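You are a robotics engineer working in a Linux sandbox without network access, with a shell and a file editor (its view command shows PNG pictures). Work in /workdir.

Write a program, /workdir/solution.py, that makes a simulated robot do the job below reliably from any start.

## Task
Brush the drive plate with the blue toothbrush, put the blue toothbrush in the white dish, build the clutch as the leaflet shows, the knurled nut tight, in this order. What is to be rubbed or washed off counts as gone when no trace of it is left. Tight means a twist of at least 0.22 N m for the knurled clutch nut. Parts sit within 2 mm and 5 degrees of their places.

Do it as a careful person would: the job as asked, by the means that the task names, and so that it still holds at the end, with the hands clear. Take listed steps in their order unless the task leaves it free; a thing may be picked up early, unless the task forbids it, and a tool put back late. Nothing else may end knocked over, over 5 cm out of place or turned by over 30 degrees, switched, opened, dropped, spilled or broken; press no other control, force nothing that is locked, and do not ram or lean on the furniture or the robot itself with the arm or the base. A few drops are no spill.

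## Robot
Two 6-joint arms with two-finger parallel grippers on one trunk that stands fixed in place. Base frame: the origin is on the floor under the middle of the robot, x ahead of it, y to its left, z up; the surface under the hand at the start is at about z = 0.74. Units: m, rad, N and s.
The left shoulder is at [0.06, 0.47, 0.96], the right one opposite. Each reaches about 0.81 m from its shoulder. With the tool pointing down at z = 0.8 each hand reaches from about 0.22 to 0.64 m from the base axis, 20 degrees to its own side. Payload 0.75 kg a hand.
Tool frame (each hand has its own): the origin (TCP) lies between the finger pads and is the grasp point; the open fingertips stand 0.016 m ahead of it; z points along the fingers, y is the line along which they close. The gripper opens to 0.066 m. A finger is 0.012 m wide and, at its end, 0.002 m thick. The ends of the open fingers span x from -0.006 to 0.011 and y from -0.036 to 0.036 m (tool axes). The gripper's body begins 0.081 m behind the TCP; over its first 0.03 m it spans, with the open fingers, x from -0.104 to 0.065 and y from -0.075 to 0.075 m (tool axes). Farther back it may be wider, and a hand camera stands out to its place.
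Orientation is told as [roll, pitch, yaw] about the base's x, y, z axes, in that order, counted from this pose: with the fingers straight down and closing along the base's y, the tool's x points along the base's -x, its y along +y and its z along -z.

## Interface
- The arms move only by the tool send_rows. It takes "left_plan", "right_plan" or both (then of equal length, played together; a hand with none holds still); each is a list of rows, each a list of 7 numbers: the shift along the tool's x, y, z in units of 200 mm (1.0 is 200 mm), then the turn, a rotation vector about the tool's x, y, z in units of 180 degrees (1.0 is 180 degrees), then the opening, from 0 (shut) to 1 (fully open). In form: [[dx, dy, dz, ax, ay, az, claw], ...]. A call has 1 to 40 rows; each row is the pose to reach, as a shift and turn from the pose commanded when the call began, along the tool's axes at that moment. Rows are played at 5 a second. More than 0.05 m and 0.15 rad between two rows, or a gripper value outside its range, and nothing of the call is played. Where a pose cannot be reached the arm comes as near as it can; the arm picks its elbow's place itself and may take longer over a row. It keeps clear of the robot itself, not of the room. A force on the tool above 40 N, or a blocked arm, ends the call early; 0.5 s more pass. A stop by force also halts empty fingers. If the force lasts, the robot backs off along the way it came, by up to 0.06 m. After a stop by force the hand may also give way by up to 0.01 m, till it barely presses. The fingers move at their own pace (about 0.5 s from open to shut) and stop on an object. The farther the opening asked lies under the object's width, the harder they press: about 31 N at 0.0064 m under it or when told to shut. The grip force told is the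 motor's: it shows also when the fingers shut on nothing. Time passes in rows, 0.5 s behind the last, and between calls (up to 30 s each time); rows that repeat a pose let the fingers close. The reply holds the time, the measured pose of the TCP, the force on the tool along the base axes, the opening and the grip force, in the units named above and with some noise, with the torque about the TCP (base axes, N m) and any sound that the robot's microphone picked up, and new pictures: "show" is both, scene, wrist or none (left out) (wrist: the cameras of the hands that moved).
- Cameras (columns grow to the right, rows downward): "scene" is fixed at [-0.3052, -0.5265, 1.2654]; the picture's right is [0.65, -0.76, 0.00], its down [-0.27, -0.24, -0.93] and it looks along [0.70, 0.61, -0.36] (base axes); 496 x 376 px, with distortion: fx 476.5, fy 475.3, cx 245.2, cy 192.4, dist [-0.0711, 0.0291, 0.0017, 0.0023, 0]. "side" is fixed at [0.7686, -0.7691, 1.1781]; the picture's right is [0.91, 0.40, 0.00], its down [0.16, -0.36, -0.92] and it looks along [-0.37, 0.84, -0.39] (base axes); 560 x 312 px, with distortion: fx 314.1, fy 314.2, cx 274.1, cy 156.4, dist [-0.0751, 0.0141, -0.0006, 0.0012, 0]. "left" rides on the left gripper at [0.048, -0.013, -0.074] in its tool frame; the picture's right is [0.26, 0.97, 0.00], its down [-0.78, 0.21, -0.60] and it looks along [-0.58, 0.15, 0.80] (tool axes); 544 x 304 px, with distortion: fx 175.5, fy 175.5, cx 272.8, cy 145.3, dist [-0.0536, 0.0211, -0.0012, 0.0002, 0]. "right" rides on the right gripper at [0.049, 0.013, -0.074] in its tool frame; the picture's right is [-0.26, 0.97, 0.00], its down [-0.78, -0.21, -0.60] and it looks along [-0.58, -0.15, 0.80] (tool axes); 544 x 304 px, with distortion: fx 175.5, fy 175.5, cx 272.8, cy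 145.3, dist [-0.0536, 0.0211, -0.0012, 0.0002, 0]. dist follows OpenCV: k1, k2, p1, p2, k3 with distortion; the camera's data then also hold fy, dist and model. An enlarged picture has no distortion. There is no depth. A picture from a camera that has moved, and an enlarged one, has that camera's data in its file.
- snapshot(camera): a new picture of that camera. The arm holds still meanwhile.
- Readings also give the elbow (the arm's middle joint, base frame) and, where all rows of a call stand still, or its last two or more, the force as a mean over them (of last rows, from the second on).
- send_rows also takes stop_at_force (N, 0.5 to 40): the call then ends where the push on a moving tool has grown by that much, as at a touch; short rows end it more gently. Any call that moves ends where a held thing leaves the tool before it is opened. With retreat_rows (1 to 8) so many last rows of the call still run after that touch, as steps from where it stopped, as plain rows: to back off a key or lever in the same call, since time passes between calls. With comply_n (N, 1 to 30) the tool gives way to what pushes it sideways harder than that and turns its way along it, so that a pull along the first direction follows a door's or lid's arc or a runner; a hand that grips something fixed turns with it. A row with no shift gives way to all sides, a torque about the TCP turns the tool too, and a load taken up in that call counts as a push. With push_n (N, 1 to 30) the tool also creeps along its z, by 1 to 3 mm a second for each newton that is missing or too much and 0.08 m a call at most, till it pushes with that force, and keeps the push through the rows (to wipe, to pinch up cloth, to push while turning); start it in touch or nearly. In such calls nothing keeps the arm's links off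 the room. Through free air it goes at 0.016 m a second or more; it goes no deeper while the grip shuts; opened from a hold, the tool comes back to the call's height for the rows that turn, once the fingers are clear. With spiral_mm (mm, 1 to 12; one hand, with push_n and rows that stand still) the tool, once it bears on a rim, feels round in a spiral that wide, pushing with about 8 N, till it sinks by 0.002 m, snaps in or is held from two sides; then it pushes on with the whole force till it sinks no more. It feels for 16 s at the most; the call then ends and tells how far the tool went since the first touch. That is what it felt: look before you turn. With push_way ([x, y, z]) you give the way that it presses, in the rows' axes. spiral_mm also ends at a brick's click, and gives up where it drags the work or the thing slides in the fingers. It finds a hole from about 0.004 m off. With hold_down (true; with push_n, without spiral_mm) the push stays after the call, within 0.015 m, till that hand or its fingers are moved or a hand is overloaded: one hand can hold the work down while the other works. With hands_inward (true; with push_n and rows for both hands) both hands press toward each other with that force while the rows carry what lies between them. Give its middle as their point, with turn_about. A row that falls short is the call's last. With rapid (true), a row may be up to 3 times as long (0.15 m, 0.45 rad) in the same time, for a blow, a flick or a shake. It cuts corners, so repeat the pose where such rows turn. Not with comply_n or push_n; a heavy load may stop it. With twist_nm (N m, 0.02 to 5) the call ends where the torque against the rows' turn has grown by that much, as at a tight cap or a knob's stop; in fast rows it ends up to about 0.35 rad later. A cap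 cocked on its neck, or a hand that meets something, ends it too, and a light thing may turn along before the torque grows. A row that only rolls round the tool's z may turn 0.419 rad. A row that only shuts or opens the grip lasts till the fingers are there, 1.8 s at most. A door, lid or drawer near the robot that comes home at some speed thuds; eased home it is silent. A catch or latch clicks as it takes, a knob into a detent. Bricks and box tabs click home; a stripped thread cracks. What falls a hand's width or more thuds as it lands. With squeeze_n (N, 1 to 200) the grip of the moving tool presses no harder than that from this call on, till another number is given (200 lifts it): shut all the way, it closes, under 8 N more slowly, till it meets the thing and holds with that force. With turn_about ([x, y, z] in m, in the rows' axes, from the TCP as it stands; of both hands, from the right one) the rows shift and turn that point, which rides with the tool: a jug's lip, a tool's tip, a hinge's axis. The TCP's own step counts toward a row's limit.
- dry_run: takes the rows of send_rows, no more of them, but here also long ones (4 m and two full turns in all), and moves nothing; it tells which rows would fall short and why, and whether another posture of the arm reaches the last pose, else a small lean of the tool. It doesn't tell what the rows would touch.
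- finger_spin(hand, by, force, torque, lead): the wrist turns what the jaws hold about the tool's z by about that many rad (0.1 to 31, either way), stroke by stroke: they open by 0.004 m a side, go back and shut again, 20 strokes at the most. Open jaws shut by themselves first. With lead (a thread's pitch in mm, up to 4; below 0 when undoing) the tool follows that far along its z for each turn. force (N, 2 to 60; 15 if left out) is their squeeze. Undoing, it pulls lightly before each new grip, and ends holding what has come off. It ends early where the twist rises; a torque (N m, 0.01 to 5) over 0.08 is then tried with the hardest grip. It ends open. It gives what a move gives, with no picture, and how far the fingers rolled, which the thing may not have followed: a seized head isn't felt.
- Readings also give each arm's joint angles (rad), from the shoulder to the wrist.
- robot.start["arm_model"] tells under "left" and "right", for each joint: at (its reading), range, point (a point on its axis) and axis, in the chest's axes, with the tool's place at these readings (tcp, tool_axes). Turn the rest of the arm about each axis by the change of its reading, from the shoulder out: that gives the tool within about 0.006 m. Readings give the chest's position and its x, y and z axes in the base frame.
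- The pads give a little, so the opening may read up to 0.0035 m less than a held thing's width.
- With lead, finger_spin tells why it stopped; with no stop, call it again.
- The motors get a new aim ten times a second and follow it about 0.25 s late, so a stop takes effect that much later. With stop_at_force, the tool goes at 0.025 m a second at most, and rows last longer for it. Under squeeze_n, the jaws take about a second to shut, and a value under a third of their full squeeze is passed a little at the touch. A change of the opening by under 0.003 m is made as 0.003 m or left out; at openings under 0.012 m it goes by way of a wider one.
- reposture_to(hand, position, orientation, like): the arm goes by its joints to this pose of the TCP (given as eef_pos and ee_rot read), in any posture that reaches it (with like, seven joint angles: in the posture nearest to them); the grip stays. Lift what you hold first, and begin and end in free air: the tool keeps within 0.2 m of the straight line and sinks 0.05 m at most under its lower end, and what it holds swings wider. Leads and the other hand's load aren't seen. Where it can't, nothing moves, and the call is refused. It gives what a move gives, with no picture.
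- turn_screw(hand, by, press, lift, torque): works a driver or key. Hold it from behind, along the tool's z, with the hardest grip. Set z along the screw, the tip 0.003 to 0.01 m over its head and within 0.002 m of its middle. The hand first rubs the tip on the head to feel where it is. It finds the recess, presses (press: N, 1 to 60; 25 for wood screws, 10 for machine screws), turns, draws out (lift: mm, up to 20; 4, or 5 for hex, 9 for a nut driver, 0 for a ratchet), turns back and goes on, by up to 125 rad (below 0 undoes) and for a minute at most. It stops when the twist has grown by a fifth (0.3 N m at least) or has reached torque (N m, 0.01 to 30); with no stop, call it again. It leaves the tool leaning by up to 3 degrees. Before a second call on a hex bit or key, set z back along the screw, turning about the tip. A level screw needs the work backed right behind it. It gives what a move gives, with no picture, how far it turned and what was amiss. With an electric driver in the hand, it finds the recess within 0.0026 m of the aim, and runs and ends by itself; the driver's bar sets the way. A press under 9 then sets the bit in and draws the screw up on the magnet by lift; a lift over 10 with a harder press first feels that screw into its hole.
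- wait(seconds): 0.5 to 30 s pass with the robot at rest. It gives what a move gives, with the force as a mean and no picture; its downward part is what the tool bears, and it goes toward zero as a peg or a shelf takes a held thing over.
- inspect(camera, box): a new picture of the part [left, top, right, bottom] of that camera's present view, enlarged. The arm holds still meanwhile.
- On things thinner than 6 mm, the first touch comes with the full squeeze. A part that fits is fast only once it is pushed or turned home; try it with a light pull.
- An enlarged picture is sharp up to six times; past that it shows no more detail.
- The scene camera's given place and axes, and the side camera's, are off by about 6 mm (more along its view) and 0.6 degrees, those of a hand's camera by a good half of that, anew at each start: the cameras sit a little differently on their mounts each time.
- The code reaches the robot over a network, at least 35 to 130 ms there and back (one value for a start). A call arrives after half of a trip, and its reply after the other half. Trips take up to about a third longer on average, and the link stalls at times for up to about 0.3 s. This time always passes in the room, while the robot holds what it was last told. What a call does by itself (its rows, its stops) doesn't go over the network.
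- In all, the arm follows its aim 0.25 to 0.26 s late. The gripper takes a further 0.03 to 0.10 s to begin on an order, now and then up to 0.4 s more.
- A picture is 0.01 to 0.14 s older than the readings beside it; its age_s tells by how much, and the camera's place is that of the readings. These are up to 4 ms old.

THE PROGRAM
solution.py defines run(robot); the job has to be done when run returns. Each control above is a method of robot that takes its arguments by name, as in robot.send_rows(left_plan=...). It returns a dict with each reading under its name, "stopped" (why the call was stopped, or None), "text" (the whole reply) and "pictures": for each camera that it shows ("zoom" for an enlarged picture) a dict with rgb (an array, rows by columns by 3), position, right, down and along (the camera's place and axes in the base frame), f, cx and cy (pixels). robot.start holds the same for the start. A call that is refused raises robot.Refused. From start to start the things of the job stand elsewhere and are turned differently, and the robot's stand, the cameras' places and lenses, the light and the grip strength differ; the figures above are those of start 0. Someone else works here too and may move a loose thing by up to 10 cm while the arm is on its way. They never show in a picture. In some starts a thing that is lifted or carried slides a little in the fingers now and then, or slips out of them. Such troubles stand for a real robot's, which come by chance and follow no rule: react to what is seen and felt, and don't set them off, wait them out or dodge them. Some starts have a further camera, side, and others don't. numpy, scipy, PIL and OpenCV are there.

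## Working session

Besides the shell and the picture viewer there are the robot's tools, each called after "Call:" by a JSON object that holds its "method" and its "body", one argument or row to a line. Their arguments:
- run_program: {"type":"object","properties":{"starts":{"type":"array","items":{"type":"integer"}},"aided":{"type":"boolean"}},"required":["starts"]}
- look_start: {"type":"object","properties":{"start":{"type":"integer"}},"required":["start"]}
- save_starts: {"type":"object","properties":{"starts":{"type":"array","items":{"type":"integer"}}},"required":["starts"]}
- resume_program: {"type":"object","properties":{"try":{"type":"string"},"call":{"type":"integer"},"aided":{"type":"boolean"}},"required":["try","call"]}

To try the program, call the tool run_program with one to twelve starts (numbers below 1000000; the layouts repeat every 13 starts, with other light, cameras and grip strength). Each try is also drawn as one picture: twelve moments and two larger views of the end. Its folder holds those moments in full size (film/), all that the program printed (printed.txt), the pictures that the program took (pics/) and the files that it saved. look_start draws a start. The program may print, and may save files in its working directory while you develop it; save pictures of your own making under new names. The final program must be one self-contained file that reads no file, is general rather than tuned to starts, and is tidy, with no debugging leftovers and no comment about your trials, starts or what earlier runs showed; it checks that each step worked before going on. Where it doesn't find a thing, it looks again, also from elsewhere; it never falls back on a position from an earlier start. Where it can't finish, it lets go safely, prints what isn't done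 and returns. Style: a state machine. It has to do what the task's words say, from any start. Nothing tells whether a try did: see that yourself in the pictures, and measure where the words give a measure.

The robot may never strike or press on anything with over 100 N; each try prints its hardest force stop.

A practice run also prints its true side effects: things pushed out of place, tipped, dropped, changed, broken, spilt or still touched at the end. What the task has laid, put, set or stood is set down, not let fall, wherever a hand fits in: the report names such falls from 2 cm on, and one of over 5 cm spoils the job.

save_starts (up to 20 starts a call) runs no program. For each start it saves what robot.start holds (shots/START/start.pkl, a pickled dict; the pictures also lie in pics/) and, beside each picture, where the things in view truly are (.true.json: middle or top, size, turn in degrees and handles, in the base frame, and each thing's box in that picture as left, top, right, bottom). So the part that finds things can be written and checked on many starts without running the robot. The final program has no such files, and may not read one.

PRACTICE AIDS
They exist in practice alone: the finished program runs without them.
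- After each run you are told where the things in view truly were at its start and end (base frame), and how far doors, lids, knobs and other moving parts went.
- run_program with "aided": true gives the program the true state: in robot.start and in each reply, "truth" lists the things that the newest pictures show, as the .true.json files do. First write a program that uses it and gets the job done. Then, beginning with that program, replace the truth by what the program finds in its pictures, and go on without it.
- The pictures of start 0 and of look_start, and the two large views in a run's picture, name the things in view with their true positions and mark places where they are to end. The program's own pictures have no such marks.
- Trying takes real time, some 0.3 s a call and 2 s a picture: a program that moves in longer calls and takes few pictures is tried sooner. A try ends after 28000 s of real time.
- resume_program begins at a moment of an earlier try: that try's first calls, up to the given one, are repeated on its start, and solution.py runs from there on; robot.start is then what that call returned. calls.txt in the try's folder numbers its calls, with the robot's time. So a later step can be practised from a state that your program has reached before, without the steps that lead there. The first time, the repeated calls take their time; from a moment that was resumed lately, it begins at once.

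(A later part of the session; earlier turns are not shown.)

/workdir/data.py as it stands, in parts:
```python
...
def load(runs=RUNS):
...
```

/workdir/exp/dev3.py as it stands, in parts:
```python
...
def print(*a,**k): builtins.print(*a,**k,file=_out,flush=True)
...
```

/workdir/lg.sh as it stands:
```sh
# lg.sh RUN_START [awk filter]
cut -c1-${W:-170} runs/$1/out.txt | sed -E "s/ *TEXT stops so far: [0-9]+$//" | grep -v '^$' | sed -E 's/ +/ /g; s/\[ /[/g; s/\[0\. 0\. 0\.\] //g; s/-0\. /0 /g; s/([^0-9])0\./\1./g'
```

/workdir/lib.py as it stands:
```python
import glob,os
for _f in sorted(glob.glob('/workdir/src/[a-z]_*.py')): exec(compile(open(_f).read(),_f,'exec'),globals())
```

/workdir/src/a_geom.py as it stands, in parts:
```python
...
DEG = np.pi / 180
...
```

```bash
cd /workdir && cat mock.py mockall.sh lay.py r1.py o5.py
```

```text
"""kinematic stand-in (blank pictures, faked detection): python3 mock.py layout"""
import sys,pickle,json,os,copy,numpy as np,cv2
from scipy.spatial.transform import Rotation as Ro
FD=np.diag([-1.,1,-1])
JIGS={0:(.52,.22),1:(.62,.07),2:(.47,.17),3:(.57,.12),4:(.47,.17),5:(.52,.22),6:(.47,.12),7:(.52,.12),8:(.52,.12),9:(.52,.12),10:(.47,.12),11:(.52,.17),12:(.52,.22)}
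class Refused(Exception): pass
def frames():
    f=sys._getframe()
    while f: yield f; f=f.f_back
class Mock:
    Refused=Refused
    def __init__(s,lay):
        s.start=pickle.load(open(f'/workdir/shots/{lay}/start.pkl','rb')); th={}
        for c in s.start['pictures']:
            for t in json.load(open(f'/workdir/shots/{lay}/pics/000_{c}.true.json'))['things']: th[(t['name'],str(t.get('centre')))]=t
        s.truth=list(th.values()); s.r={k:v for k,v in s.start.items() if k!='pictures'}; s.T={}; s.M={}; s.calls=0; s.pics=0
        for h in('left','right'):
            T=np.eye(4); T[:3,3]=s.r[h+'_eef_pos']; T[:3,:3]=Ro.from_euler('xyz',s.r[h+'_ee_rot']).as_matrix()@FD; s.T[h]=T
            p=s.start['pictures'][h]; C=np.eye(4); C[:3,3]=p['position']; C[:3,:3]=np.c_[p['right'],p['down'],p['along']]; s.M[h]=np.linalg.inv(T)@C
    def reply(s,**k):
        for h,T in s.T.items(): s.r[h+'_eef_pos']=T[:3,3].copy(); s.r[h+'_ee_rot']=Ro.from_matrix(T[:3,:3]@FD).as_euler('xyz')
        s.calls+=1; s.r['time']+=.15; s.r['text']=''; s.r['stopped']=None; return dict(s.r,**k)
    def send_rows(s,left_plan=None,right_plan=None,**o):
        for h,plan in(('left',left_plan),('right',right_plan)):
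            if plan is None: continue
            assert 1<=len(plan)<=40; last=np.eye(4)
            for row in plan:
                D=np.eye(4); D[:3,3]=np.array(row[:3])*.2; D[:3,:3]=Ro.from_rotvec(np.array(row[3:6])*np.pi).as_matrix(); d=np.linalg.inv(last)@D; last=D
                rv=Ro.from_matrix(d[:3,:3]).as_rotvec(); a=np.linalg.norm(rv); t=np.linalg.norm(d[:3,3]); k=3 if o.get('rapid') else 1
                if t>.05*k or not 0<=row[6]<=1 or (a>.15*k and not(a<.419 and np.linalg.norm(rv[:2])<1e-3 and t<1e-3)): raise Refused('row %.3f %s'%(t,rv))
            s.T[h]=s.T[h]@last; s.r[h+'_width']=row[6]*.066 if row[6]>0 else s.closed(h); n=len(plan)
        s.r['time']+=.2*n+.5; r=s.reply()
        for f in frames():
            if f.f_code.co_name=='rub' and 'lag' in f.f_locals and f.f_locals['height']<0 and 'sides' in f.f_locals and f.f_locals['rubbed']<.55:
                a=-.007/.6; R=Ro.from_rotvec([0,0,a]).as_matrix(); c=np.array([.06,-.47,0]); r['right_eef_pos']=c+R@(r['right_eef_pos']-c); r['right_ee_rot']=Ro.from_matrix(R@s.T['right'][:3,:3]@FD).as_euler('xyz')
            if f.f_code.co_name=='tighten' and 'twist_nm' in o and f.f_locals['self'].turned>37: r['text']='the torque grew; commanded pose is now'
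        return r
    def closed(s,h):
        for f in frames():
            if f.f_code.co_name=='take' and 'grip' in f.f_locals: s.__dict__[h]=f.f_locals['grip'].width
        return s.__dict__[h]
    def wait(s,seconds): s.r['time']+=seconds; return s.reply()
    def pic(s,cam,box=None):
        p=dict(s.start['pictures'][cam]); s.pics+=1
        if cam in s.T:
            C=s.T[cam]@s.M[cam]; p.update(position=C[:3,3],right=C[:3,0],down=C[:3,1],along=C[:3,2],rgb=np.full_like(p['rgb'],90))
        if box is not None:
            z=p['rgb'].shape[1]/(box[2]-box[0]); p.update(f=p['f']*z,cx=(p['cx']-box[0])*z,cy=(p['cy']-box[1])*z)
        return p
    def snapshot(s,camera): return s.reply(pictures={camera:s.pic(camera)})
    def inspect(s,camera,box): return s.reply(pictures={'zoom':s.pic(camera,box)})
def fakes(G,m,lay):
    globals().update({k:v for k,v in G.items() if k not in('print','run','__name__')})
    def fake(view,shape,T,spread,others=()):
        f=Fit(T,.9,100,np.eye(6)*1e6); f.score=.5; return f
    class FakeChart:
        def __init__(s,*a): pass
        def things(s,kind,world):
            out=[]
            if kind is JIG: out=[Thing(JIG,flat(*JIGS[lay],TABLE))]
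            if kind is LEAFLET: out=[Thing(LEAFLET,flat(JIGS[lay][0]+.19,JIGS[lay][1],TABLE)@pose(axes=rot([0,.436,0])))]
            for t in m.truth:
                if t['name']==NAMES.get(kind):
                    c=t.get('centre',t.get('top')); z=TABLE+REST*(kind in DISCS); th=Thing(kind,flat(c[0],c[1],z,t['yaw']*DEG+(np.pi/2 if kind is DISH else 0)),z); out.append(th)
                    if kind in DISCS: th.rest=Thing(DISC_REST,flat(c[0],c[1],TABLE,t['yaw']*DEG))
            if kind is SPRING: out+=[Thing(SPRING,flat(.3+.05*k,.6,TABLE)) for k in range(7-len(out))]
            return [t for t in out if world.vacancy(kind,t.T[:2,3])>0]
    G['locate']=fake; G['Chart']=FakeChart; G['browning']=lambda v,T:np.zeros(16); G['refine']=lambda shape,T,*a,**k:fake(0,0,T,0); G['BaseHand'].learn_mount=lambda s:None; G['Hand'].keep=lambda *a,**k:None
    init=Arm.__init__
    def still(s,*a): init(s,*a); s.lag*=0
    Arm.__init__=still; Arm.learn=lambda s,t:None
if __name__=='__main__':
    lay=int(sys.argv[1]); src=open('/workdir/solution.py').read(); d=f'/tmp/mock/{lay}'; os.makedirs(d,exist_ok=True); os.chdir(d); G={}; exec(compile(src,'/workdir/solution.py','exec'),G)
    m=Mock(lay); fakes(G,m,lay); G['run'](m); print(lay,'time %.0f'%m.r['time'],'calls',m.calls,'pics',m.pics,open('out.txt').read().strip().split('\n')[-1])
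python3 mk.py exp/dev3.py
for l in ${@:-0 1 2 3 4 5 6 7 8 9 10 11 12}; do echo $l; done | xargs -P 2 -I{} sh -c 'timeout 500 python3 mock.py {} > /tmp/mock_{}.log 2>&1'
for l in ${@:-0 1 2 3 4 5 6 7 8 9 10 11 12}; do tail -n 1 /tmp/mock_$l.log; grep -E 'turns|Trouble|== (shift|stage|put_down)' /tmp/mock/$l/out.txt | tr '\n' ';' | cut -c1-300; grep -oE 'cost [0-9.inf]+' /tmp/mock/$l/out.txt | awk '{printf "%s ",$2}'; echo; done
import json,glob,numpy as np
def layout(s):
    T={}
    for f in sorted(glob.glob(f'/workdir/shots/{s}/pics/*.true.json')):
        for t in json.load(open(f))['things']:
            c=t.get('centre',t.get('top')); T[(t['name'],round(c[0],2),round(c[1],2))]=t
    return list(T.values())
if __name__=='__main__':
    for s in range(13):
        L=layout(s); out=[]
        for t in sorted(L,key=lambda t:t['name']):
            c=t.get('centre',t.get('top')); n=t['name']
            n={'blue toothbrush':'B','drive plate':'P','brush dish':'D','friction disc':'F','steel disc':'S','clutch spring':'s','spring cover':'C','knurled clutch nut':'N'}.get(n,n)
            if 'rest' in n: continue
            out.append('%s(%d,%d%s)'%(n,c[0]*1e3,c[1]*1e3,'' if n in 'sCN' else ';%d'%t['yaw']))
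        print(s,' '.join(out))
from lib import *
import pickle,sys
np.set_printoptions(precision=1,suppress=True,linewidth=170)
L=pickle.load(open(f'runs/{sys.argv[1]}/log.pkl','rb'))
class R: pass
r=R(); r.start=L['start']; a=Arm(r,'right'); a.errors=L['errors']['right']
t0,t1=float(sys.argv[2]),float(sys.argv[3])
for m in L['moves']:
    if m['hand']=='right' and t0<m['t']<t1:
        g=m['route'][-1]; aim=a.chain.inverse(m['aim']); T,G,A=a.tool_at(m['q']),a.tool_at(g),a.tool_at(aim)
        b=a.bearing(T[:3,3]); Rb=rot(UP*-b)
        print('%.0f %-7s n%2d'%(m['t'],m['by'][:7],len(m['route'])),'aim-q',(aim-m['q'])/DEG,'tool-goal(r,t,z)',Rb@(move(T,TIP)-move(G,TIP))*1e3,'z %.1f aimz %.1f'%((move(T,TIP)[2]-TABLE)*1e3,(move(A,TIP)[2]-TABLE)*1e3),'F',Rb@m['force'])
from lib import *
import pickle,warnings,sys; warnings.simplefilter('ignore')
np.set_printoptions(precision=2,suppress=True,linewidth=170)
def view_of(e):
    t=e['told']; v=View(dict(rgb=e['rgb'],f=e['f'],cx=e['c'][0],cy=e['c'][1],position=t[:3,3],right=t[:3,0],down=t[:3,1],along=t[:3,2])); v.q=e['q']; mask_fingers(v,e['width'],e['M']); return v
def log(r): return pickle.load(open(f'/workdir/runs/{r}/log.pkl','rb'))['log']
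def ortho(v,T,z=6.15,half=66,res=.3,hide=True):
    g=np.arange(-half,half,res); X,Y=np.meshgrid(g,-g); P=np.stack([X,Y,X*0+z],-1)*MM; px=v.pixels(move(T,P))
    im=v.sample(px,v.rgb.astype(np.float32)); im[~v.open_at(px)]=np.nan
    if hide: im[PLATE.shape.hides(P.reshape(-1,3)+UP*.003,inv(T)[:3,3],.002).reshape(X.shape)]=np.nan
    return im
def nb(a,s):
    m=np.isfinite(a).astype(np.float32); return np.where(m>0,cv2.GaussianBlur(np.nan_to_num(a),(0,0),s)/cv2.GaussianBlur(m,(0,0),s),np.nan)
g=np.arange(-66,66,.3); X,Y=np.meshgrid(g,-g); RR=np.hypot(X,Y); ring=(RR>26)&(RR<56)
if __name__=='__main__':
    rows=[[],[]]
    for r in sys.argv[1:]:
        E=[e for e in log(r) if e['tag'] in('sight_drive plate','watch')][:8]; O=[ortho(view_of(e),e['Ts'][0]) for e in E]
        m=np.nanmedian([a/np.nanmean(a[ring],0) for a in O],0); rows[0].append(np.nan_to_num(m*110))
        c=np.nanmedian([(lambda c:c-np.nanmedian(c[ring]))(np.log(nb(a,5)[...,0]+3)-np.log(nb(a,5)[...,2]+3)) for a in O],0); rows[1].append(np.nan_to_num(128+700*c)[...,None]*np.ones(3))
    cv2.imwrite('v/a.png',np.vstack([np.hstack(r) for r in rows])[:,:,::-1].clip(0,255).astype(np.uint8))
```

```bash
cd /workdir && python3 r1.py 024_start104 385 570 | cut -c1-150; python3 lay.py
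```

```text
387 g       n18 aim-q [ 1.5 -0.2  0.8  0.3 -0.3  0.5] tool-goal(r,t,z) [  0.3 -14.   -3. ] z 18.7 aimz 16.3 F [-4.1 -3.2 -0.8]
389 rub     n 6 aim-q [ 0.4 -1.6  0.4 -0.1 -0.2  0.6] tool-goal(r,t,z) [-0.2 -3.8 -4.3] z 54.5 aimz 67.9 F [ 5.7 -0.6 -2.3]
393 view    n20 aim-q [ 0.1  0.2  0.  -0.4 -0.  -0.1] tool-goal(r,t,z) [ 0.2  1.5 -1.4] z 67.8 aimz 65.9 F [-11.8  -0.4   0. ]
400 rub     n24 aim-q [ 0.2  0.3  0.6 -0.  -0.2  0.1] tool-goal(r,t,z) [ 1.2 -0.4  1.6] z 38.5 aimz 32.5 F [ 1.7 -0.   1.1]
402 poise   n 7 aim-q [-0.1  0.2  0.8 -0.1 -0.5 -0. ] tool-goal(r,t,z) [-0.6  1.  -0.2] z 26.7 aimz 21.2 F [-0.8 -0.2  2. ]
403 g       n 6 aim-q [ 0.   0.   0.8 -0.2 -0.5  0.2] tool-goal(r,t,z) [-0.4  1.5 -1.6] z 23.0 aimz 19.0 F [-3.1 -0.4  2.1]
405 g       n 6 aim-q [-0.1  0.1  0.5 -0.2 -0.3  0.2] tool-goal(r,t,z) [-0.9  1.9 -1.7] z 22.0 aimz 18.2 F [3.5 0.3 0.5]
407 g       n 6 aim-q [-0.1  0.1  0.7 -0.  -0.3  0.1] tool-goal(r,t,z) [-0.3  1.5 -1.7] z 21.3 aimz 17.4 F [1.9 1.2 0.2]
409 g       n 6 aim-q [-0.   0.2  0.2 -0.2  0.   0.4] tool-goal(r,t,z) [-1.4  1.5 -2.4] z 19.7 aimz 16.6 F [1.5 1.1 1.5]
410 g       n 6 aim-q [-0.1  0.3  0.1 -0.   0.2  0. ] tool-goal(r,t,z) [-1.3  2.1 -2.1] z 19.3 aimz 15.8 F [ 2.9 -0.   0.8]
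412 g       n 6 aim-q [ 0.1  0.3  0.2 -0.2 -0.3  0.3] tool-goal(r,t,z) [-2.7  0.4 -2.3] z 18.2 aimz 15.0 F [-3.3 -0.2  1.7]
414 g       n 6 aim-q [-0.3  0.1  0.2  0.   0.1 -0.2] tool-goal(r,t,z) [-1.8  3.3 -3.6] z 16.2 aimz 14.2 F [-3.2  0.1  0.7]
416 g       n 6 aim-q [ 0.   0.2  0.2 -0.2  0.   0.1] tool-goal(r,t,z) [-1.9  1.3 -2.9] z 16.0 aimz 13.4 F [1.  0.  1.5]
418 g       n 6 aim-q [-0.1  0.3  0.1 -0.1  0.1 -0.1] tool-goal(r,t,z) [-2.   2.3 -2.6] z 15.5 aimz 12.7 F [0.5 0.5 0.2]
419 g       n 6 aim-q [ 0.1  0.3  0.1 -0.2 -0.   0.2] tool-goal(r,t,z) [-2.1  0.7 -2. ] z 15.3 aimz 11.9 F [-0.2 -0.7  2.4]
421 g       n 6 aim-q [ 0.4  0.3  0.3 -0.1 -0.2  0.3] tool-goal(r,t,z) [-1.6 -2.4 -1.2] z 15.4 aimz 11.1 F [-6.4 -0.5  1.9]
423 g       n 6 aim-q [ 0.9  0.3  0.3  0.1 -0.2  0.1] tool-goal(r,t,z) [-1.1 -8.  -1.1] z 14.7 aimz 10.3 F [-4.8 -1.2  5. ]
427 g       n18 aim-q [ 0.6  0.3  0.5  0.4 -0.1 -0. ] tool-goal(r,t,z) [-0.3 -6.3 -0.8] z 15.0 aimz 10.3 F [ 1.1 -1.9  5.5]
431 g       n18 aim-q [ 0.8  0.2  0.6  0.1 -0.4  0.3] tool-goal(r,t,z) [-0.8 -7.3 -0.8] z 15.0 aimz 10.3 F [-5.  -1.6  4.7]
435 g       n18 aim-q [ 1.   0.2  0.6 -0.  -0.3  0.4] tool-goal(r,t,z) [-0.4 -8.6 -0.9] z 14.9 aimz 10.3 F [-3.1 -2.1  4.3]
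439 g       n18 aim-q [ 1.2  0.2  0.7  0.  -0.1  0.5] tool-goal(r,t,z) [  0.6 -10.2  -0.8] z 15.0 aimz 10.3 F [ 1.7 -2.1  5.1]
441 rub     n 7 aim-q [ 0.  -1.5  0.1 -0.5  0.   0.4] tool-goal(r,t,z) [-1.2  0.1 -5.1] z 49.9 aimz 63.5 F [ 0.2  0.3 -3.5]
446 view    n21 aim-q [-0.  -0.3  0.8 -0.3 -0.6 -0. ] tool-goal(r,t,z) [-0.4 -0.1 -2.3] z 66.8 aimz 65.7 F [-11.6   0.2  -0.7]
454 view    n36 aim-q [-0.  -0.6 -0.  -0.3  0.2  0.5] tool-goal(r,t,z) [-2.7  0.3 -0.6] z 180.4 aimz 184.8 F [6.3 0.4 0.8]
462 view    n33 aim-q [ 0.1  0.1  0.1 -0.4 -0.2 -0.3] tool-goal(r,t,z) [-0.7  0.6 -0.9] z 68.1 aimz 66.7 F [-10.7  -0.9   0.4]
469 rub     n24 aim-q [-0.   0.4  0.4 -0.1 -0.1  0.1] tool-goal(r,t,z) [1.2 0.6 2.4] z 39.2 aimz 33.5 F [0.5 0.5 1.5]
471 poise   n 7 aim-q [-0.2  0.4  0.7  0.2 -0.2 -0.4] tool-goal(r,t,z) [ 1.4 -0.6  1.7] z 28.5 aimz 21.4 F [1.2 0.3 1.9]
473 poise   n 8 aim-q [-0.3  0.4  0.2  0.2 -0.1 -0.4] tool-goal(r,t,z) [-1.6  0.2 -1.5] z 25.4 aimz 20.4 F [0.  1.  1.7]
475 poise   n 8 aim-q [-0.1  0.3  0.4 -0.2 -0.3  0.1] tool-goal(r,t,z) [-1.1 -0.3 -0.8] z 26.0 aimz 21.3 F [-0.7 -1.2  1.3]
478 poise   n 8 aim-q [-0.3  0.4  0.5  0.1 -0.3 -0.1] tool-goal(r,t,z) [0.2 0.4 0.5] z 27.4 aimz 21.8 F [ 0.1 -0.1  1.7]
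479 g       n 6 aim-q [-0.   0.2  0.4  0.1 -0.2  0. ] tool-goal(r,t,z) [-0.3 -0.1 -1.6] z 22.9 aimz 19.1 F [-3.3  0.2  1.1]
481 g       n 6 aim-q [-0.   0.3  0.4 -0.2 -0.3  0.2] tool-goal(r,t,z) [-0.6  0.7 -0.7] z 23.0 aimz 18.3 F [0.6 0.3 0.9]
483 g       n 6 aim-q [ 0.1  0.3  0.2 -0.2  0.1  0.2] tool-goal(r,t,z) [-0.2 -0.4 -1.9] z 21.0 aimz 17.5 F [0.6 0.4 1.8]
485 g       n 6 aim-q [ 0.   0.2  0.2 -0.2 -0.2  0.2] tool-goal(r,t,z) [-1.8  0.3 -2.8] z 19.3 aimz 16.7 F [-4.1 -0.4  1.1]
486 g       n 6 aim-q [-0.2  0.3  0.1 -0.   0.1  0. ] tool-goal(r,t,z) [-1.1  1.9 -2.2] z 19.1 aimz 15.9 F [0.8 0.6 1.2]
488 g       n 6 aim-q [-0.1  0.3  0.2  0.  -0.1 -0.2] tool-goal(r,t,z) [-1.   1.1 -1.7] z 18.8 aimz 15.1 F [-2.8  1.   1.9]
490 g       n 6 aim-q [ 0.1  0.4  0.2 -0.3 -0.   0.3] tool-goal(r,t,z) [-0.6 -0.4 -1. ] z 18.7 aimz 14.3 F [0.2 0.4 1.7]
492 g       n 6 aim-q [-0.1  0.4  0.1 -0.3  0.   0.3] tool-goal(r,t,z) [-1.2  1.5 -1.7] z 17.2 aimz 13.5 F [0.8 1.1 1.5]
494 g       n 6 aim-q [ 0.   0.4  0.1 -0.4  0.   0.2] tool-goal(r,t,z) [-0.8  0.9 -1.2] z 16.9 aimz 12.7 F [ 1.3 -0.1  1.4]
495 g       n 6 aim-q [1.  0.4 0.1 0.1 0.1 0.4] tool-goal(r,t,z) [-0.9 -9.1 -1.8] z 15.5 aimz 11.9 F [-2.2 -1.4  4.8]
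500 g       n18 aim-q [ 0.8  0.2  0.2  0.  -0.1  0.4] tool-goal(r,t,z) [-0.9 -7.2 -2.4] z 14.9 aimz 12.0 F [-2.7 -1.7  5.3]
504 g       n18 aim-q [ 0.6  0.2  0.2 -0.1 -0.1  0.2] tool-goal(r,t,z) [-0.8 -5.4 -2.2] z 15.1 aimz 12.0 F [ 0.1 -0.3  3.6]
508 g       n18 aim-q [ 0.6  0.1  0.5  0.3 -0.   0. ] tool-goal(r,t,z) [ 0.2 -6.6 -2.5] z 14.8 aimz 12.0 F [ 2.2 -0.7  4.8]
510 rub     n 6 aim-q [-0.1 -1.2 -0.5 -0.2  0.4  0.2] tool-goal(r,t,z) [-2.4 -0.3 -6. ] z 48.8 aimz 62.0 F [ 0.2  0.4 -4.4]
514 view    n19 aim-q [-0.1  0.1 -0.  -0.3  0.1 -0.4] tool-goal(r,t,z) [-0.2 -0.2 -2.6] z 66.3 aimz 65.1 F [-9.4  0.3  0.3]
520 rub     n23 aim-q [ 0.1  0.3  0.8 -0.4 -0.5  0.3] tool-goal(r,t,z) [ 1.1 -0.2  2.3] z 39.2 aimz 33.5 F [-0.2 -0.1  1.3]
522 poise   n 7 aim-q [-0.2  0.1  1.  -0.3 -0.6  0.1] tool-goal(r,t,z) [1.3 1.1 0.3] z 27.2 aimz 21.5 F [1.6 1.  1.5]
524 poise   n 8 aim-q [-0.1  0.5  0.5 -0.2 -0.3  0.2] tool-goal(r,t,z) [-0.6 -0.9  1.1] z 28.0 aimz 21.4 F [1.8 0.2 1.4]
526 poise   n 8 aim-q [-0.1  0.3  0.3 -0.2 -0.3  0.1] tool-goal(r,t,z) [-2.2 -0.6 -2. ] z 24.9 aimz 20.7 F [-1.1 -0.   1.5]
528 poise   n 8 aim-q [-0.2  0.2  0.7 -0.2 -0.6  0. ] tool-goal(r,t,z) [0.3 0.5 0.2] z 27.1 aimz 21.9 F [-0.1 -0.1  1.4]
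530 g       n 6 aim-q [ 0.1  0.2  0.5 -0.4  0.1  0.4] tool-goal(r,t,z) [ 1.2  0.2 -1.1] z 23.4 aimz 19.5 F [1.8 0.8 1.4]
532 g       n 6 aim-q [-0.2  0.   0.6 -0.2 -0.  -0.1] tool-goal(r,t,z) [ 0.6  2.  -2.4] z 21.3 aimz 18.7 F [-0.7  0.5  0.7]
534 g       n 6 aim-q [-0.2 -0.   0.5 -0.  -0.3 -0.2] tool-goal(r,t,z) [-0.8  1.3 -3.1] z 19.8 aimz 17.9 F [-4.3  0.3  0.2]
536 g       n 6 aim-q [-0.2  0.1  0.5  0.1 -0.3 -0.1] tool-goal(r,t,z) [-0.7  0.9 -2.4] z 19.7 aimz 17.1 F [-0.8 -0.5  2. ]
537 g       n 6 aim-q [-0.   0.1  0.3 -0.1 -0.2  0.1] tool-goal(r,t,z) [-2.   0.6 -3.4] z 17.9 aimz 16.3 F [ 3.5  0.5 -0.3]
539 g       n 6 aim-q [ 0.1  0.2  0.2 -0.2 -0.3  0.2] tool-goal(r,t,z) [-2.1 -0.9 -2.7] z 17.8 aimz 15.5 F [-0.9 -0.2  1.2]
541 g       n 6 aim-q [ 0.1  0.1  0.1 -0.1  0.4  0.1] tool-goal(r,t,z) [-0.9 -0.6 -3.4] z 16.3 aimz 14.7 F [ 3.3 -0.4  0.3]
543 g       n 6 aim-q [-0.1  0.2 -0.  -0.1  0.3  0.1] tool-goal(r,t,z) [-1.3  1.  -2.9] z 16.0 aimz 13.9 F [-1.5  0.2  0.9]
544 g       n 6 aim-q [-0.   0.2  0.1 -0.3 -0.2  0.3] tool-goal(r,t,z) [-2.1  0.9 -2.4] z 15.8 aimz 13.1 F [-4.5  0.1  1. ]
546 g       n 6 aim-q [-0.   0.4 -0.  -0.1  0.   0. ] tool-goal(r,t,z) [-1.9  0.4 -1.7] z 15.6 aimz 12.3 F [ 0.7 -0.6  0.9]
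548 g       n 6 aim-q [ 0.6  0.3  0.2 -0.   0.   0.1] tool-goal(r,t,z) [-0.8 -5.8 -1.5] z 15.0 aimz 11.5 F [-3.4 -1.1  2.3]
552 g       n18 aim-q [ 0.2  0.3  0.3  0.  -0.   0.3] tool-goal(r,t,z) [-0.4 -2.1 -1.4] z 15.1 aimz 11.5 F [-0.2  0.1  1.9]
554 g       n 6 aim-q [ 0.7  0.3  0.3 -0.1  0.   0.4] tool-goal(r,t,z) [ 0.  -5.9 -0.7] z 15.0 aimz 10.7 F [ 2.2 -0.8  3.7]
558 g       n18 aim-q [ 0.9  0.2  0.6 -0.1 -0.2  0.2] tool-goal(r,t,z) [ 0.9 -8.2 -1. ] z 14.7 aimz 10.7 F [-3.4 -1.1  2.7]
562 g       n18 aim-q [0.7 0.3 0.3 0.3 0.2 0.1] tool-goal(r,t,z) [ 0.5 -6.9 -1.1] z 14.7 aimz 10.7 F [ 2.7 -0.4  4.7]
566 g       n18 aim-q [ 0.5  0.3  0.4 -0.1  0.1  0. ] tool-goal(r,t,z) [ 0.7 -4.6 -0.8] z 14.9 aimz 10.7 F [ 2.1 -1.6  1.9]
568 rub     n 6 aim-q [-0.2 -1.4 -0.4 -0.1  0.2 -0.2] tool-goal(r,t,z) [-3.1 -0.1 -6.8] z 48.2 aimz 62.3 F [ 2.   0.3 -4.8]
0 B(425,-91;-1) D(516,-233;-61) s(588,644) s(304,544) s(342,492) s(517,97) s(529,368) s(641,242) s(585,112) P(376,10;92) F(624,383;-93) F(500,594;-87) N(382,213) C(434,395) S(602,32;-97)
1 B(496,-244;8) D(587,-354;-98) s(639,319) s(520,155) s(475,53) s(593,-34) s(451,93) s(409,363) s(529,0) P(462,-95;88) F(712,212;-92) F(658,427;-95) N(453,307) C(546,243) S(697,-146;-104)
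2 B(462,-114;-8) D(495,-280;-87) s(316,533) s(382,440) s(549,113) s(286,372) s(434,360) s(380,307) s(359,647) P(371,3;-89) F(539,347;-101) F(556,535;-97) N(275,129) C(283,278) S(545,-8;-91)
3 B(435,-189;-3) D(545,-323;-106) s(546,233) s(427,371) s(546,371) s(494,241) P(454,-68;21) F(654,312;-79) F(682,483;-88) N(396,325) C(414,114) S(649,-62;-66) white dish(545,-323;-106)
4 B(382,-130;5) D(435,-240;-85) s(331,445) s(332,385) s(613,164) s(540,62) s(554,442) s(593,324) s(619,99) P(346,5;114) F(489,343;-109) F(534,527;-98) N(385,309) C(290,178) S(556,-21;-92)
5 B(417,-87;-8) D(537,-224;-115) s(381,570) s(600,334) s(372,252) s(411,519) s(504,331) s(290,295) P(409,53;54) F(576,418;-83) F(565,552;-89) N(648,228) C(433,418) S(601,53;-61)
6 B(465,-189;17) D(481,-346;-78) s(355,419) s(571,395) s(367,595) s(607,345) s(401,343) s(361,107) s(604,126) P(339,-5;-13) F(508,296;-107) F(528,487;-106) N(323,326) C(333,221) S(525,-71;-101)
7 B(438,-199;-2) D(439,-312;-78) s(662,230) s(533,373) s(373,439) s(435,417) s(684,355) s(352,500) s(403,455) P(358,-50;122) F(583,262;-92) F(551,500;-71) N(636,151) C(432,319) S(556,-103;-84)
8 B(433,-212;7) D(492,-329;-84) s(279,95) s(321,332) s(327,399) s(653,209) s(318,135) s(419,440) s(409,356) P(406,-75;175) F(620,299;-79) F(537,466;-94) N(365,55) C(389,225) S(608,-97;-103)
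9 B(438,-185;0) D(441,-329;-64) s(287,149) s(437,302) s(502,306) s(446,219) s(286,216) s(441,344) s(639,152) P(402,-64;71) F(579,283;-90) F(637,430;-89) N(366,304) C(369,177) S(587,-100;-97)
10 B(355,-188;-2) D(404,-291;-87) s(573,460) s(359,258) s(284,461) s(406,237) s(268,529) s(622,508) s(435,215) P(337,-42;-31) F(549,277;-75) F(456,501;-68) N(317,316) C(307,122) S(571,-51;-111)
11 B(413,-114;-2) D(495,-284;-112) s(463,261) s(323,357) s(484,411) s(564,420) s(492,331) s(487,530) s(475,295) P(414,16;-103) F(584,332;-92) F(594,521;-115) N(396,134) C(360,245) S(579,-46;-88)
12 B(398,-86;-1) D(539,-235;-116) s(396,456) s(376,626) s(422,535) s(375,559) s(355,503) s(485,507) s(489,346) P(358,19;87) F(573,418;-86) F(579,571;-80) N(622,220) C(368,292) S(546,20;-73)
```

```bash
cd /workdir && sh lg.sh 024_start104 | sed -n '120,215p'
```

```text
 cost .1 grip left t10 h 10 s.543 w24 
 75 sight friction disc .49 .94 190 [-.2 -.1 -.1 .1 .3 .2] T(624,383,16) d[-1 -1 0] y-93/-3 t0
 take [.7 -1.2 .7] [1.1 -.7 1.2] w35.9
 closed [.5 -1. .5] [-.9 -.1 3. ] w23.3
 76 hold friction disc .47 .98 163 [.5 . .1 .2 0 -.6] w23.3 wide .98 T(620,383,38) d[0 -1 0] y-94/-3 t1
== fit_part t=972 cpu 40 friction disc
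 place t10 h -11 s.483
 77 hold friction disc .51 .92 154 [-.4 .2 -.4 . .1 0 ] w23.3 wide .92 T(521,223,113) d[0 -1 0] y-135/-45 t0
 78 hold friction disc .49 .91 153 [-.6 .5 -.3 . 0 .1] w23.3 wide .90 T(519,221,63) d[0 -1 0] y-135/-45 t5
 79 sight jig .36 .82 91 [-.1 -.3 .9 0 .1 -.4] 
 disc [.06 .3 .17] yaw -.1 dip 5.0 [1.8 -1. .9]
== check_seat t=999 cpu 41 
 80 sight friction disc .45 .88 159 [.8 -.1 .2 . .5 .3] T(520,220,48) d[0 -1 0] y-135/-45 t0
== take_part t=999 cpu 41 steel disc
 cost 2.6 81 sight steel disc .57 .92 289 [.3 -.3 -.3 . . 22.8] T(602,32,15) d[1 0 0] y-97/23 t0
 82 sight disc rest .27 .63 59 [-1.9 .1 -.4 . 0 -1.3] 
 cost 3.1 grip left t40 h 29 s.568 w23 
 83 sight steel disc .45 .91 207 [.7 -.1 .5 -.1 -.2 .1] T(602,32,15) d[2 0 0] y-97/23 t0
 take [.2 .1 1.3] [-4.5 4.5 2.1] w35.2
 take [-.1 -.4 .9] [-2.6 1.8 1.4] w35.2
 take [1.7 1.2 .2] [-4.1 5.4 2.2] w35.2
 take [-.8 .3 -1.4] [-5.3 5.3 2.2] w35.2
 take [-.3 -1.6 .6] [-3.4 3.4 2.6] w35.2
 closed [.3 -1.6 1.1] [-5.5 4.9 .9] w22.2
 84 hold steel disc .38 .94 177 [.3 .1 .7 -.1 -.5 -.1] w22.2 wide .93 T(597,36,30) d[2 0 0] y-97/23 t2
== fit_part t=1026 cpu 43 steel disc
 place t40 h 89 s.499
 85 hold steel disc .18 .75 140 [.3 -.1 -2.7 3. -1.5 -12.3] w22.2 wide .74 T(520,219,109) d[1 0 0] y-31/78 t3
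 86 hold steel disc .34 .77 140 [.4 -.5 -.2 0 0 -.3] w22.2 wide .86 T(519,219,64) d[1 1 1] y-18/90 t5
 87 sight jig .31 .80 74 [1.3 .3 1.3 .2 -.4 -.2] 
 disc [1.45 .07 1.7 ] yaw .2 dip 5.0 [.8 -.5 2.2]
 disc [.84 -.39 1.35] yaw .5 dip 5.0 [-.3 -.5 2. ]
 disc [.61 -.54 1.83] yaw -.0 dip 5.0 [.2 -2. 2.1]
 disc [-.07 .97 .9 ] yaw .2 dip 5.0 [-1.4 1.6 2.9]
 disc [-.84 -.06 1.19] yaw .3 dip 5.0 [-4. 2.4 3.5]
 disc [.3 -.51 1.25] yaw .2 dip 5.0 [-.7 1.1 1.6]
== check_seat t=1062 cpu 44 
 88 sight steel disc .37 .76 105 [-.3 -.3 4.4 -.4 -.4 2.2] T(520,219,56) d[1 0 0] y-18/92 t0
 89 sight steel disc .35 .78 207 [-1. .1 4.2 .2 .1 -.5] T(520,219,56) d[1 -1 0] y-18/90 t0
 90 sight steel disc .31 .79 203 [-1.1 -.2 4.2 .2 -.2 -.6] T(520,219,56) d[1 -1 0] y-18/89 t0
Trouble: the steel disc does not sit in its place.
== recover t=1071 cpu 45 
== take_part t=1072 cpu 45 steel disc
 cost 2.7 91 sight steel disc .59 .98 257 [.1 .2 .1 -.5 .6 12.7] T(520,219,56) d[1 -1 0] y-18/102 t0
 cost 2.5 grip left t18 h 15 s.475 w20 flush
 92 sight steel disc .45 .89 196 [-.1 0 .1 .1 -.5 0 ] T(520,219,56) d[1 -1 0] y-18/102 t0
 take [. -1.3 1.5] [-.8 1. 10.8] w32.2
 closed [2.2 1.8 .5] [1.3 -.7 5.5] w.0
Trouble: the fingers missed the steel disc.
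== recover t=1090 cpu 46 
== take_part t=1092 cpu 46 steel disc
 cost 2.8 93 sight steel disc .21 .77 185 [-2.3 9.4 .2 .7 0 2.4] T(512,215,56) d[0 -1 0] y-2/105 t0
 cost 2.2 grip left t 1 h 18 s.538 w20 flush
 94 sight steel disc .51 .83 182 [.2 -.3 -.2 -.6 0 .9] T(512,215,56) d[0 -1 0] y-2/106 t0
 take [.1 1.1 1. ] [-1.4 .8 10.3] w32.2
 closed [4.5 5.4 .8] [.5 .5 11.1] w17.0
 95 hold steel disc .50 .91 170 [-.3 .2 -.7 -1.5 .9 15.3] w17.0 wide .91 T(508,219,78) d[1 -1 0] y0/120 t0
== fit_part t=1108 cpu 47 steel disc
 place t 2 h -11 s.529
 96 hold steel disc .42 .85 155 [.5 .1 -.1 .1 -.1 -.1] w17.0 wide .85 T(520,222,109) d[1 -1 0] y-30/90 t0
 97 hold steel disc .45 .84 154 [.2 .1 -.2 .1 -.1 -.2] w17.0 wide .84 T(520,221,63) d[1 -2 0] y-30/90 t3
 98 sight jig .35 .77 78 [. -.5 -.9 -.4 .4 -.1] 
 disc [.03 -.15 .11] yaw .0 dip 3.2 [1.6 -.7 4.3]
== check_seat t=1127 cpu 49 
 99 sight steel disc .49 .89 161 [.4 .1 -.2 . . . ] T(520,220,51) d[1 -1 0] y-30/90 t0
== take_part t=1127 cpu 49 friction disc
 cost .3 100 sight friction disc .44 .97 253 [1.2 .3 -.4 -.6 -.3 2.6] T(500,594,16) d[-1 -2 -1] y-87/3 t0
 101 sight disc rest .29 .57 51 [-21.7 3.7 -.1 . . -8.6] 
 cost .2 grip left t10 h -39 s.455 w19 
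 102 sight friction disc .47 .83 145 [.4 -.1 -.1 -.5 . .2] T(500,594,16) d[0 -2 -1] y-87/3 t0
 take [-.6 1.1 .1] [.8 -.1 1.5] w31.1
 closed [.1 .3 -.3] [.3 -.6 2.4] w17.0
 103 hold friction disc .33 .92 132 [-1.3 1.5 . .1 -.4 -5.2] w17.0 wide .91 T(496,594,45) d[0 -2 0] y-93/-3 t1
== fit_part t=1152 cpu 51 friction disc
 place t10 h 7 s.490
 TEXT stopped in row 5 (left hand): the held thing left the tool; the commanded pose is now the measured one
Trouble: the friction disc slipped out of the hand.
== recover t=1155 cpu 51 
== take_part t=1158 cpu 51 friction disc
 cost 2.1 104 sight friction disc .10 .23 54 [-26.3 26. 4.5 7.8 1.6 -15.1] T(503,584,16) d[-9 -16 -10] y-93/-18 t0
== search t=1160 cpu 51 
 106 sight friction disc .46 .98 254 [-.6 0 .2 -.5 . -2.8] T(503,584,16) d[0 -2 0] y-93/-3 t0
 107 sight disc rest .34 .70 74 [6.1 5.3 .2 0 . 1.8] 
 cost .3 grip left t 0 h 1 s.458 w19 
 108 sight friction disc .49 .84 148 [.1 . 0 -.3 .2 -.2] T(503,584,16) d[1 -1 0] y-93/-3 t0
 take [. -.6 -.2] [-.3 . .9] w31.1
 closed [-.1 -.7 -.5] [-.4 -.3 1.3] w17.8
 109 hold friction disc .49 .96 132 [1.5 1.2 .3 .5 0 2.8] w17.8 wide .96 T(503,584,45) d[0 -1 0] y-90/1 t1
== fit_part t=1185 cpu 53 friction disc
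 place t 1 h -1 s.529
 110 hold friction disc .49 .89 124 [-.4 .1 -.4 0 -.3 -.1] w17.8 wide .83 T(520,223,109) d[1 -1 0] y-135/-45 t1
 111 hold friction disc .49 .91 124 [-.5 -.1 . . .3 .1] w17.8 wide .87 T(520,220,66) d[1 -1 1] y-135/-45 t3
 112 sight jig .30 .72 55 [. -.3 -.4 0 -.3 -.2] 
 disc [.41 -1.08 .3 ] yaw .1 dip 4.0 [.1 -1.5 6.2]
 disc [-.28 .54 .43] yaw -.1 dip 4.0 [-.4 .7 5.8]
 disc [-.29 -.42 .5 ] yaw -.1 dip 4.0 [1.4 -.5 7.7]
```

```bash
cd /workdir && sh lg.sh 024_start111 | awk '/take_part.*steel/{f=1} f' | head -110; sh lg.sh 024_start104 | tail -n 3; sh lg.sh 024_start111 | tail -n 3
```

```text
== take_part t=1121 cpu 34 steel disc
 cost inf cost inf== shift t=1121 cpu 34 
 75 sight steel disc .60 .97 298 [1. 1.5 -.5 .2 -.1 -22.9] T(556,-103,15) d[-3 6 0] y-84/-23 t0
 76 sight disc rest .30 .66 63 [1.5 .5 0 . 0 5.1] 
 grip right t10 h -27 s.570 w23 
 77 sight steel disc .63 .96 195 [.2 -.2 . .2 -.4 -.1] T(556,-103,15) d[-3 6 0] y-84/-23 t0
 take [-.7 -.6 -3.5] [-7.9 -5.6 1.1] w35.0
 take [2.2 .4 3.5] [1.7 .9 1.9] w35.0
 take [1.1 .7 2.6] [1.8 1.6 1.4] w35.0
 take [-1. .1 1.7] [2. .8 2.3] w35.0
 take [-2.5 -1.1 -3.4] [-3.5 -2.2 2.1] w35.0
 closed [-1.5 -1.1 -2.9] [-2.2 -1.5 -1.1] w22.3
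 78 hold steel disc .47 .89 154 [. .1 .3 .2 -.5 .1] w22.3 wide .89 T(558,-103,47) d[-3 6 -1] y-84/-23 t0
 79 hold steel disc .62 .89 154 [-.6 .5 . . .1 . ] w22.3 wide .89 T(307,0,25) d[-6 2 0] y-31/30 t0
 set [2. .2 5.6] [-2.4 -3.8 3.2] w22.3
== take_part t=1190 cpu 43 steel disc
 cost 2.2
 80 sight steel disc .66 .91 253 [1.1 1.3 -.7 -.2 -.1 -1.7] T(307,-1,1) d[-5 3 -1] y-31/28 t0
 cost 2.2 grip left t10 h 35 s.521 w20 flush
 81 sight steel disc .55 .89 211 [.1 . -.3 .1 -.2 -.1] T(307,-1,1) d[-5 3 -1] y-31/28 t0
 take [1.8 -1.9 1.3] [.3 1.4 2. ] w31.9
 take [1. -.7 1. ] [-1.2 3.5 3.8] w31.9
 closed [2.1 -.4 1.4] [-2.2 3.8 4.2] w18.6
 TEXT stops so far: 1 | stopped in row 3 (left hand): the held thing left the tool; the commanded pose is now the measured one
Trouble: the steel disc slipped out of the hand.
== recover t=1230 cpu 44 
== take_part t=1234 cpu 44 steel disc
 cost 2.2
 82 sight steel disc .66 .90 249 [-2.9 1.2 .1 -.3 -.1 6.2] T(303,1,1) d[-5 3 0] y-25/35 t0
 cost 2.2 grip left t10 h -26 s.508 w20 flush
 83 sight steel disc .64 .94 175 [-.1 .1 -.6 0 .1 -.1] T(303,1,1) d[-5 4 0] y-25/35 t0
 take [.6 -.3 1.4] [-4.5 6.6 4.4] w31.9
 closed [2.4 -2.9 2.3] [.1 1.4 5.6] w17.0
 TEXT stops so far: 1 | stopped in row 4 (left hand): the held thing left the tool; the commanded pose is now the measured one
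Trouble: the steel disc slipped out of the hand.
== recover t=1257 cpu 46 
== take_part t=1261 cpu 46 steel disc
 cost 2.3
 84 sight steel disc .47 .92 259 [4.2 5. -.3 -.3 -.1 -14.2] T(304,10,1) d[-4 3 0] y-39/20 t0
 cost 2.2 grip left t10 h 27 s.501 w20 flush
 85 sight steel disc .55 .89 209 [-.1 -.1 -.2 .4 . 0 ] T(304,10,1) d[-4 3 0] y-39/20 t0
 take [1.5 -3.4 2. ] [-1.1 .6 2.1] w31.9
 take [1.2 -1.3 1.1] [-3.4 7. 5.4] w32.2
 take [.7 -.7 1.4] [-3.9 6.8 3.8] w32.2
 closed [5. -2.2 3.2] [-1.3 5.3 5.2] w.0
Trouble: the fingers missed the steel disc.
== recover t=1290 cpu 47 
== take_part t=1291 cpu 47 steel disc
 cost 2.3
 86 sight steel disc .30 .92 252 [1.5 9.9 .3 -.5 -.1 10.8] T(303,20,1) d[-5 3 0] y-28/31 t0
 cost 2.2 grip left t10 h -31 s.495 w20 flush
 87 sight steel disc .61 .92 169 [-.5 -.3 -.2 .1 .2 -.1] T(303,20,1) d[-6 2 0] y-28/31 t0
 take [1.5 -1.5 1. ] [-2. 2.9 2.6] w31.9
 take [1.5 -1.5 .9] [-3.1 4.1 6.1] w32.2
 take [1.1 -1.1 .9] [-4.1 6.5 5.4] w32.2
 take [.6 -.5 1.1] [-4.9 6.8 5.9] w32.2
 closed [.4 -5.1 2.9] [-2. 1.5 6.7] w.0
Trouble: the fingers missed the steel disc.
== recover t=1320 cpu 49 
== take_part t=1321 cpu 49 steel disc
 cost 2.3
 88 sight steel disc .36 .91 248 [.6 11.4 .3 -.2 -.3 -13. ] T(297,29,1) d[-5 4 0] y-41/18 t0
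 cost 2.2 grip left t11 h 24 s.478 w20 flush
 89 sight steel disc .52 .87 209 [.2 -.1 -.3 .5 .3 -.1] T(297,29,1) d[-5 4 0] y-41/18 t0
 take [1.6 -1.2 1. ] [-3.6 8. 5.9] w32.2
 take [-1. -1.2 .9] [-3.7 7.3 7. ] w32.2
 take [-.5 -.7 1.1] [-3. 4.5 5.8] w32.2
 closed [2. -2.7 2.2] [.1 2.1 4.8] w17.0
 90 hold steel disc .35 .86 185 [-3.5 5.3 -2.4 -1.7 2.7 15. ] w16.1 wide .86 T(289,38,25) d[-4 3 0] y-26/33 t3
== fit_part t=1344 cpu 50 steel disc
 place t11 h -4 s.546
 TEXT stops so far: 1 | stopped in row 1 (left hand): the held thing left the tool; the commanded pose is now the measured one
Trouble: the steel disc slipped out of the hand.
== recover t=1346 cpu 50 
== take_part t=1349 cpu 50 steel disc
 cost 2.3
 91 sight steel disc .40 .89 251 [9.8 4.6 -.1 -.3 -.2 1.1] T(295,45,1) d[-5 3 0] y-25/35 t0
 cost 2.3 grip left t10 h 40 s.479 w20 flush
 92 sight steel disc .56 .89 210 [-.2 .1 -.1 .4 .1 . ] T(295,45,1) d[-5 3 0] y-25/35 t0
 take [.4 -1.7 1. ] [-2.8 4.7 6.8] w32.5
 take [-.2 -1.2 1. ] [-4.3 8.3 7.7] w32.5
 closed [3.5 -3.1 2.3] [-1.4 2.4 8.1] w17.0
 93 hold steel disc .34 .87 185 [-3.1 4.1 -2.6 -2. 3. 15.2] w16.1 wide .87 T(287,51,26) d[-5 3 0] y-9/50 t3
== fit_part t=1374 cpu 52 steel disc
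 place t11 h -4 s.546
 TEXT stops so far: 1 | stopped in row 1 (left hand): the held thing left the tool; the commanded pose is now the measured one
Trouble: the steel disc slipped out of the hand.
== recover t=1376 cpu 52 
== take_part t=1379 cpu 52 steel disc
 cost 2.3
 94 sight steel disc .45 .90 257 [9.2 3.2 -.1 -.4 -.3 1.3] T(290,59,1) d[-5 3 0] y-8/52 t0
 cost 2.3 grip left t 0 h -2 s.465 w20 flush
 95 sight steel disc .57 .94 220 [.4 -.6 -.3 .4 .3 . ] T(290,59,1) d[-4 3 0] y-8/52 t0
 take [.1 -1.7 .8] [-2.6 2.7 4.8] w31.9
 take [-.6 -.5 .8] [-3.2 6. 4.2] w31.9
 closed [.9 -1.4 .4] [-1.4 4.7 2. ] w19.2
 96 hold steel disc .51 .85 162 [-.3 -1.6 .4 -.9 .1 -.4] w19.2 wide .85 T(291,59,33) d[-4 3 0] y-8/51 t0
== fit_part t=1398 cpu 54 steel disc
 place t 0 h -49 s.548
 97 hold steel disc .42 .91 173 [.2 -.6 -.5 -.1 -.1 0 ] w19.2 wide .91 T(518,122,109) d[-4 2 -1] y-30/30 t0
 98 hold steel disc .50 .88 163 [.4 -.3 .1 .3 -.2 -.1] w19.2 wide .86 T(521,121,64) d[-5 1 0] y-30/30 t3
 99 sight jig .34 .77 78 [.8 -1.1 -.7 -.1 .3 0 ] 
 disc [.79 .28 1.79] yaw .2 dip 3.2 [.4 .6 2.9]
 disc [-1.5 -1.51 2.94] yaw -.1 dip 3.2 [-.1 .1 1.6]
 disc [1.28 -1.16 2.56] yaw -.2 dip 3.2 [1. -.2 2.2]
 disc [.11 -.1 1.25] yaw .2 dip 3.2 [. .2 3.1]
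== check_seat t=1438 cpu 55 
 100 sight steel disc .58 .93 167 [-.3 -.1 .3 .4 .1 0 ] T(520,120,51) d[-4 1 0] y-30/30 t0
== take_part t=1438 cpu 55 friction disc
 cost .2
 185 sight knurled nut .40 .67 68 [0 -.4 .3 -.5 -.7 0 ] T(520,220,97) d[1 -2 1] y53/0 t0
== finish t=1916 cpu 78 
The job is done.
 184 sight knurled nut .43 .64 65 [-.3 -.8 .6 -.5 .5 -.1] T(520,120,97) d[-5 1 1] y65/0 t0
== finish t=2345 cpu 84 
The job is done.
```

```bash
cd /workdir && cp -r src bak/src_ctx9 && cat > /tmp/f.py <<'E'
from lib import *
import pickle
for r in ('024_start104','024_start111','024_start109','024_start105'):
    L=pickle.load(open(f'runs/{r}/log.pkl','rb'))
    for h in('left','right'):
        M=[m for m in L['moves'] if m['hand']==h and m['learn'] is not None and m['ok']]
        F=np.array([m['force'][2] for m in M]); lag=np.array([m['lag'] for m in M])/DEG
        print(r,h,len(M),np.round(np.percentile(F,[1,10,50,90,97,100]),1),'steady',np.round(lag[:,:,0].min(0),1),np.round(lag[:,:,0].max(0),1),'play',np.round(lag[-1,:,1],2))
E
cp /tmp/f.py r5.py; python3 r5.py
```

```text
024_start104 left 250 [-2.3 -0.5  1.4  2.4  2.6  3.1] steady [-0.4 -1.6 -0.8 -1.1 -0.9 -1.5] [0.5 0.3 1.3 1.5 0.5 0.9] play [0.08 0.68 0.29 0.07 0.14 0.11]
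024_start104 right 84 [-2.3 -1.7  1.2  2.2  2.6  5.1] steady [-0.2 -1.  -0.6 -1.4 -0.8 -0.3] [0.6 0.5 1.4 0.2 0.6 1.3] play [0.09 0.7  0.25 0.08 0.14 0.11]
024_start111 left 278 [-3.  -0.6  1.4  2.5  2.8  3.1] steady [-0.3 -1.  -1.1 -2.  -0.9 -0.3] [0.6 0.4 1.1 0.7 0.5 1.7] play [0.09 0.76 0.26 0.05 0.14 0.09]
024_start111 right 118 [-3.4 -1.6  2.  13.3 20.4 27.2] steady [-0.2 -0.8 -1.3 -2.  -0.9 -0.4] [6.5 1.7 1.4 2.5 0.6 2.1] play [0.11 0.77 0.37 0.07 0.19 0.12]
024_start109 left 26 [-2.2 -1.4 -0.4  1.3  1.7  1.8] steady [-0.3 -1.  -0.5 -1.  -1.  -0.8] [0.2 0.6 1.1 0.9 0.2 0.4] play [0.09 0.37 0.37 0.07 0.16 0.08]
024_start109 right 92 [-2.4 -1.3  1.3  2.4  3.1  4.3] steady [-0.2 -1.2 -1.1 -1.  -0.7 -0.4] [1.7 0.7 1.1 0.9 0.6 2.7] play [0.09 0.84 0.28 0.1  0.13 0.1 ]
024_start105 left 19 [-2.7 -1.3 -0.3  1.3  2.3  2.4] steady [-0.3 -1.4 -0.5 -1.5 -0.9 -0.3] [0.8 0.4 1.1 0.6 0.4 1.4] play [0.08 0.48 0.27 0.08 0.14 0.1 ]
024_start105 right 75 [-2.5 -1.2  1.3  2.4  2.6  2.7] steady [-0.2 -0.9 -0.6 -1.2 -0.6 -0.3] [0.4 0.7 0.4 0.2 0.2 1.1] play [0.1  0.77 0.36 0.11 0.18 0.13]
```

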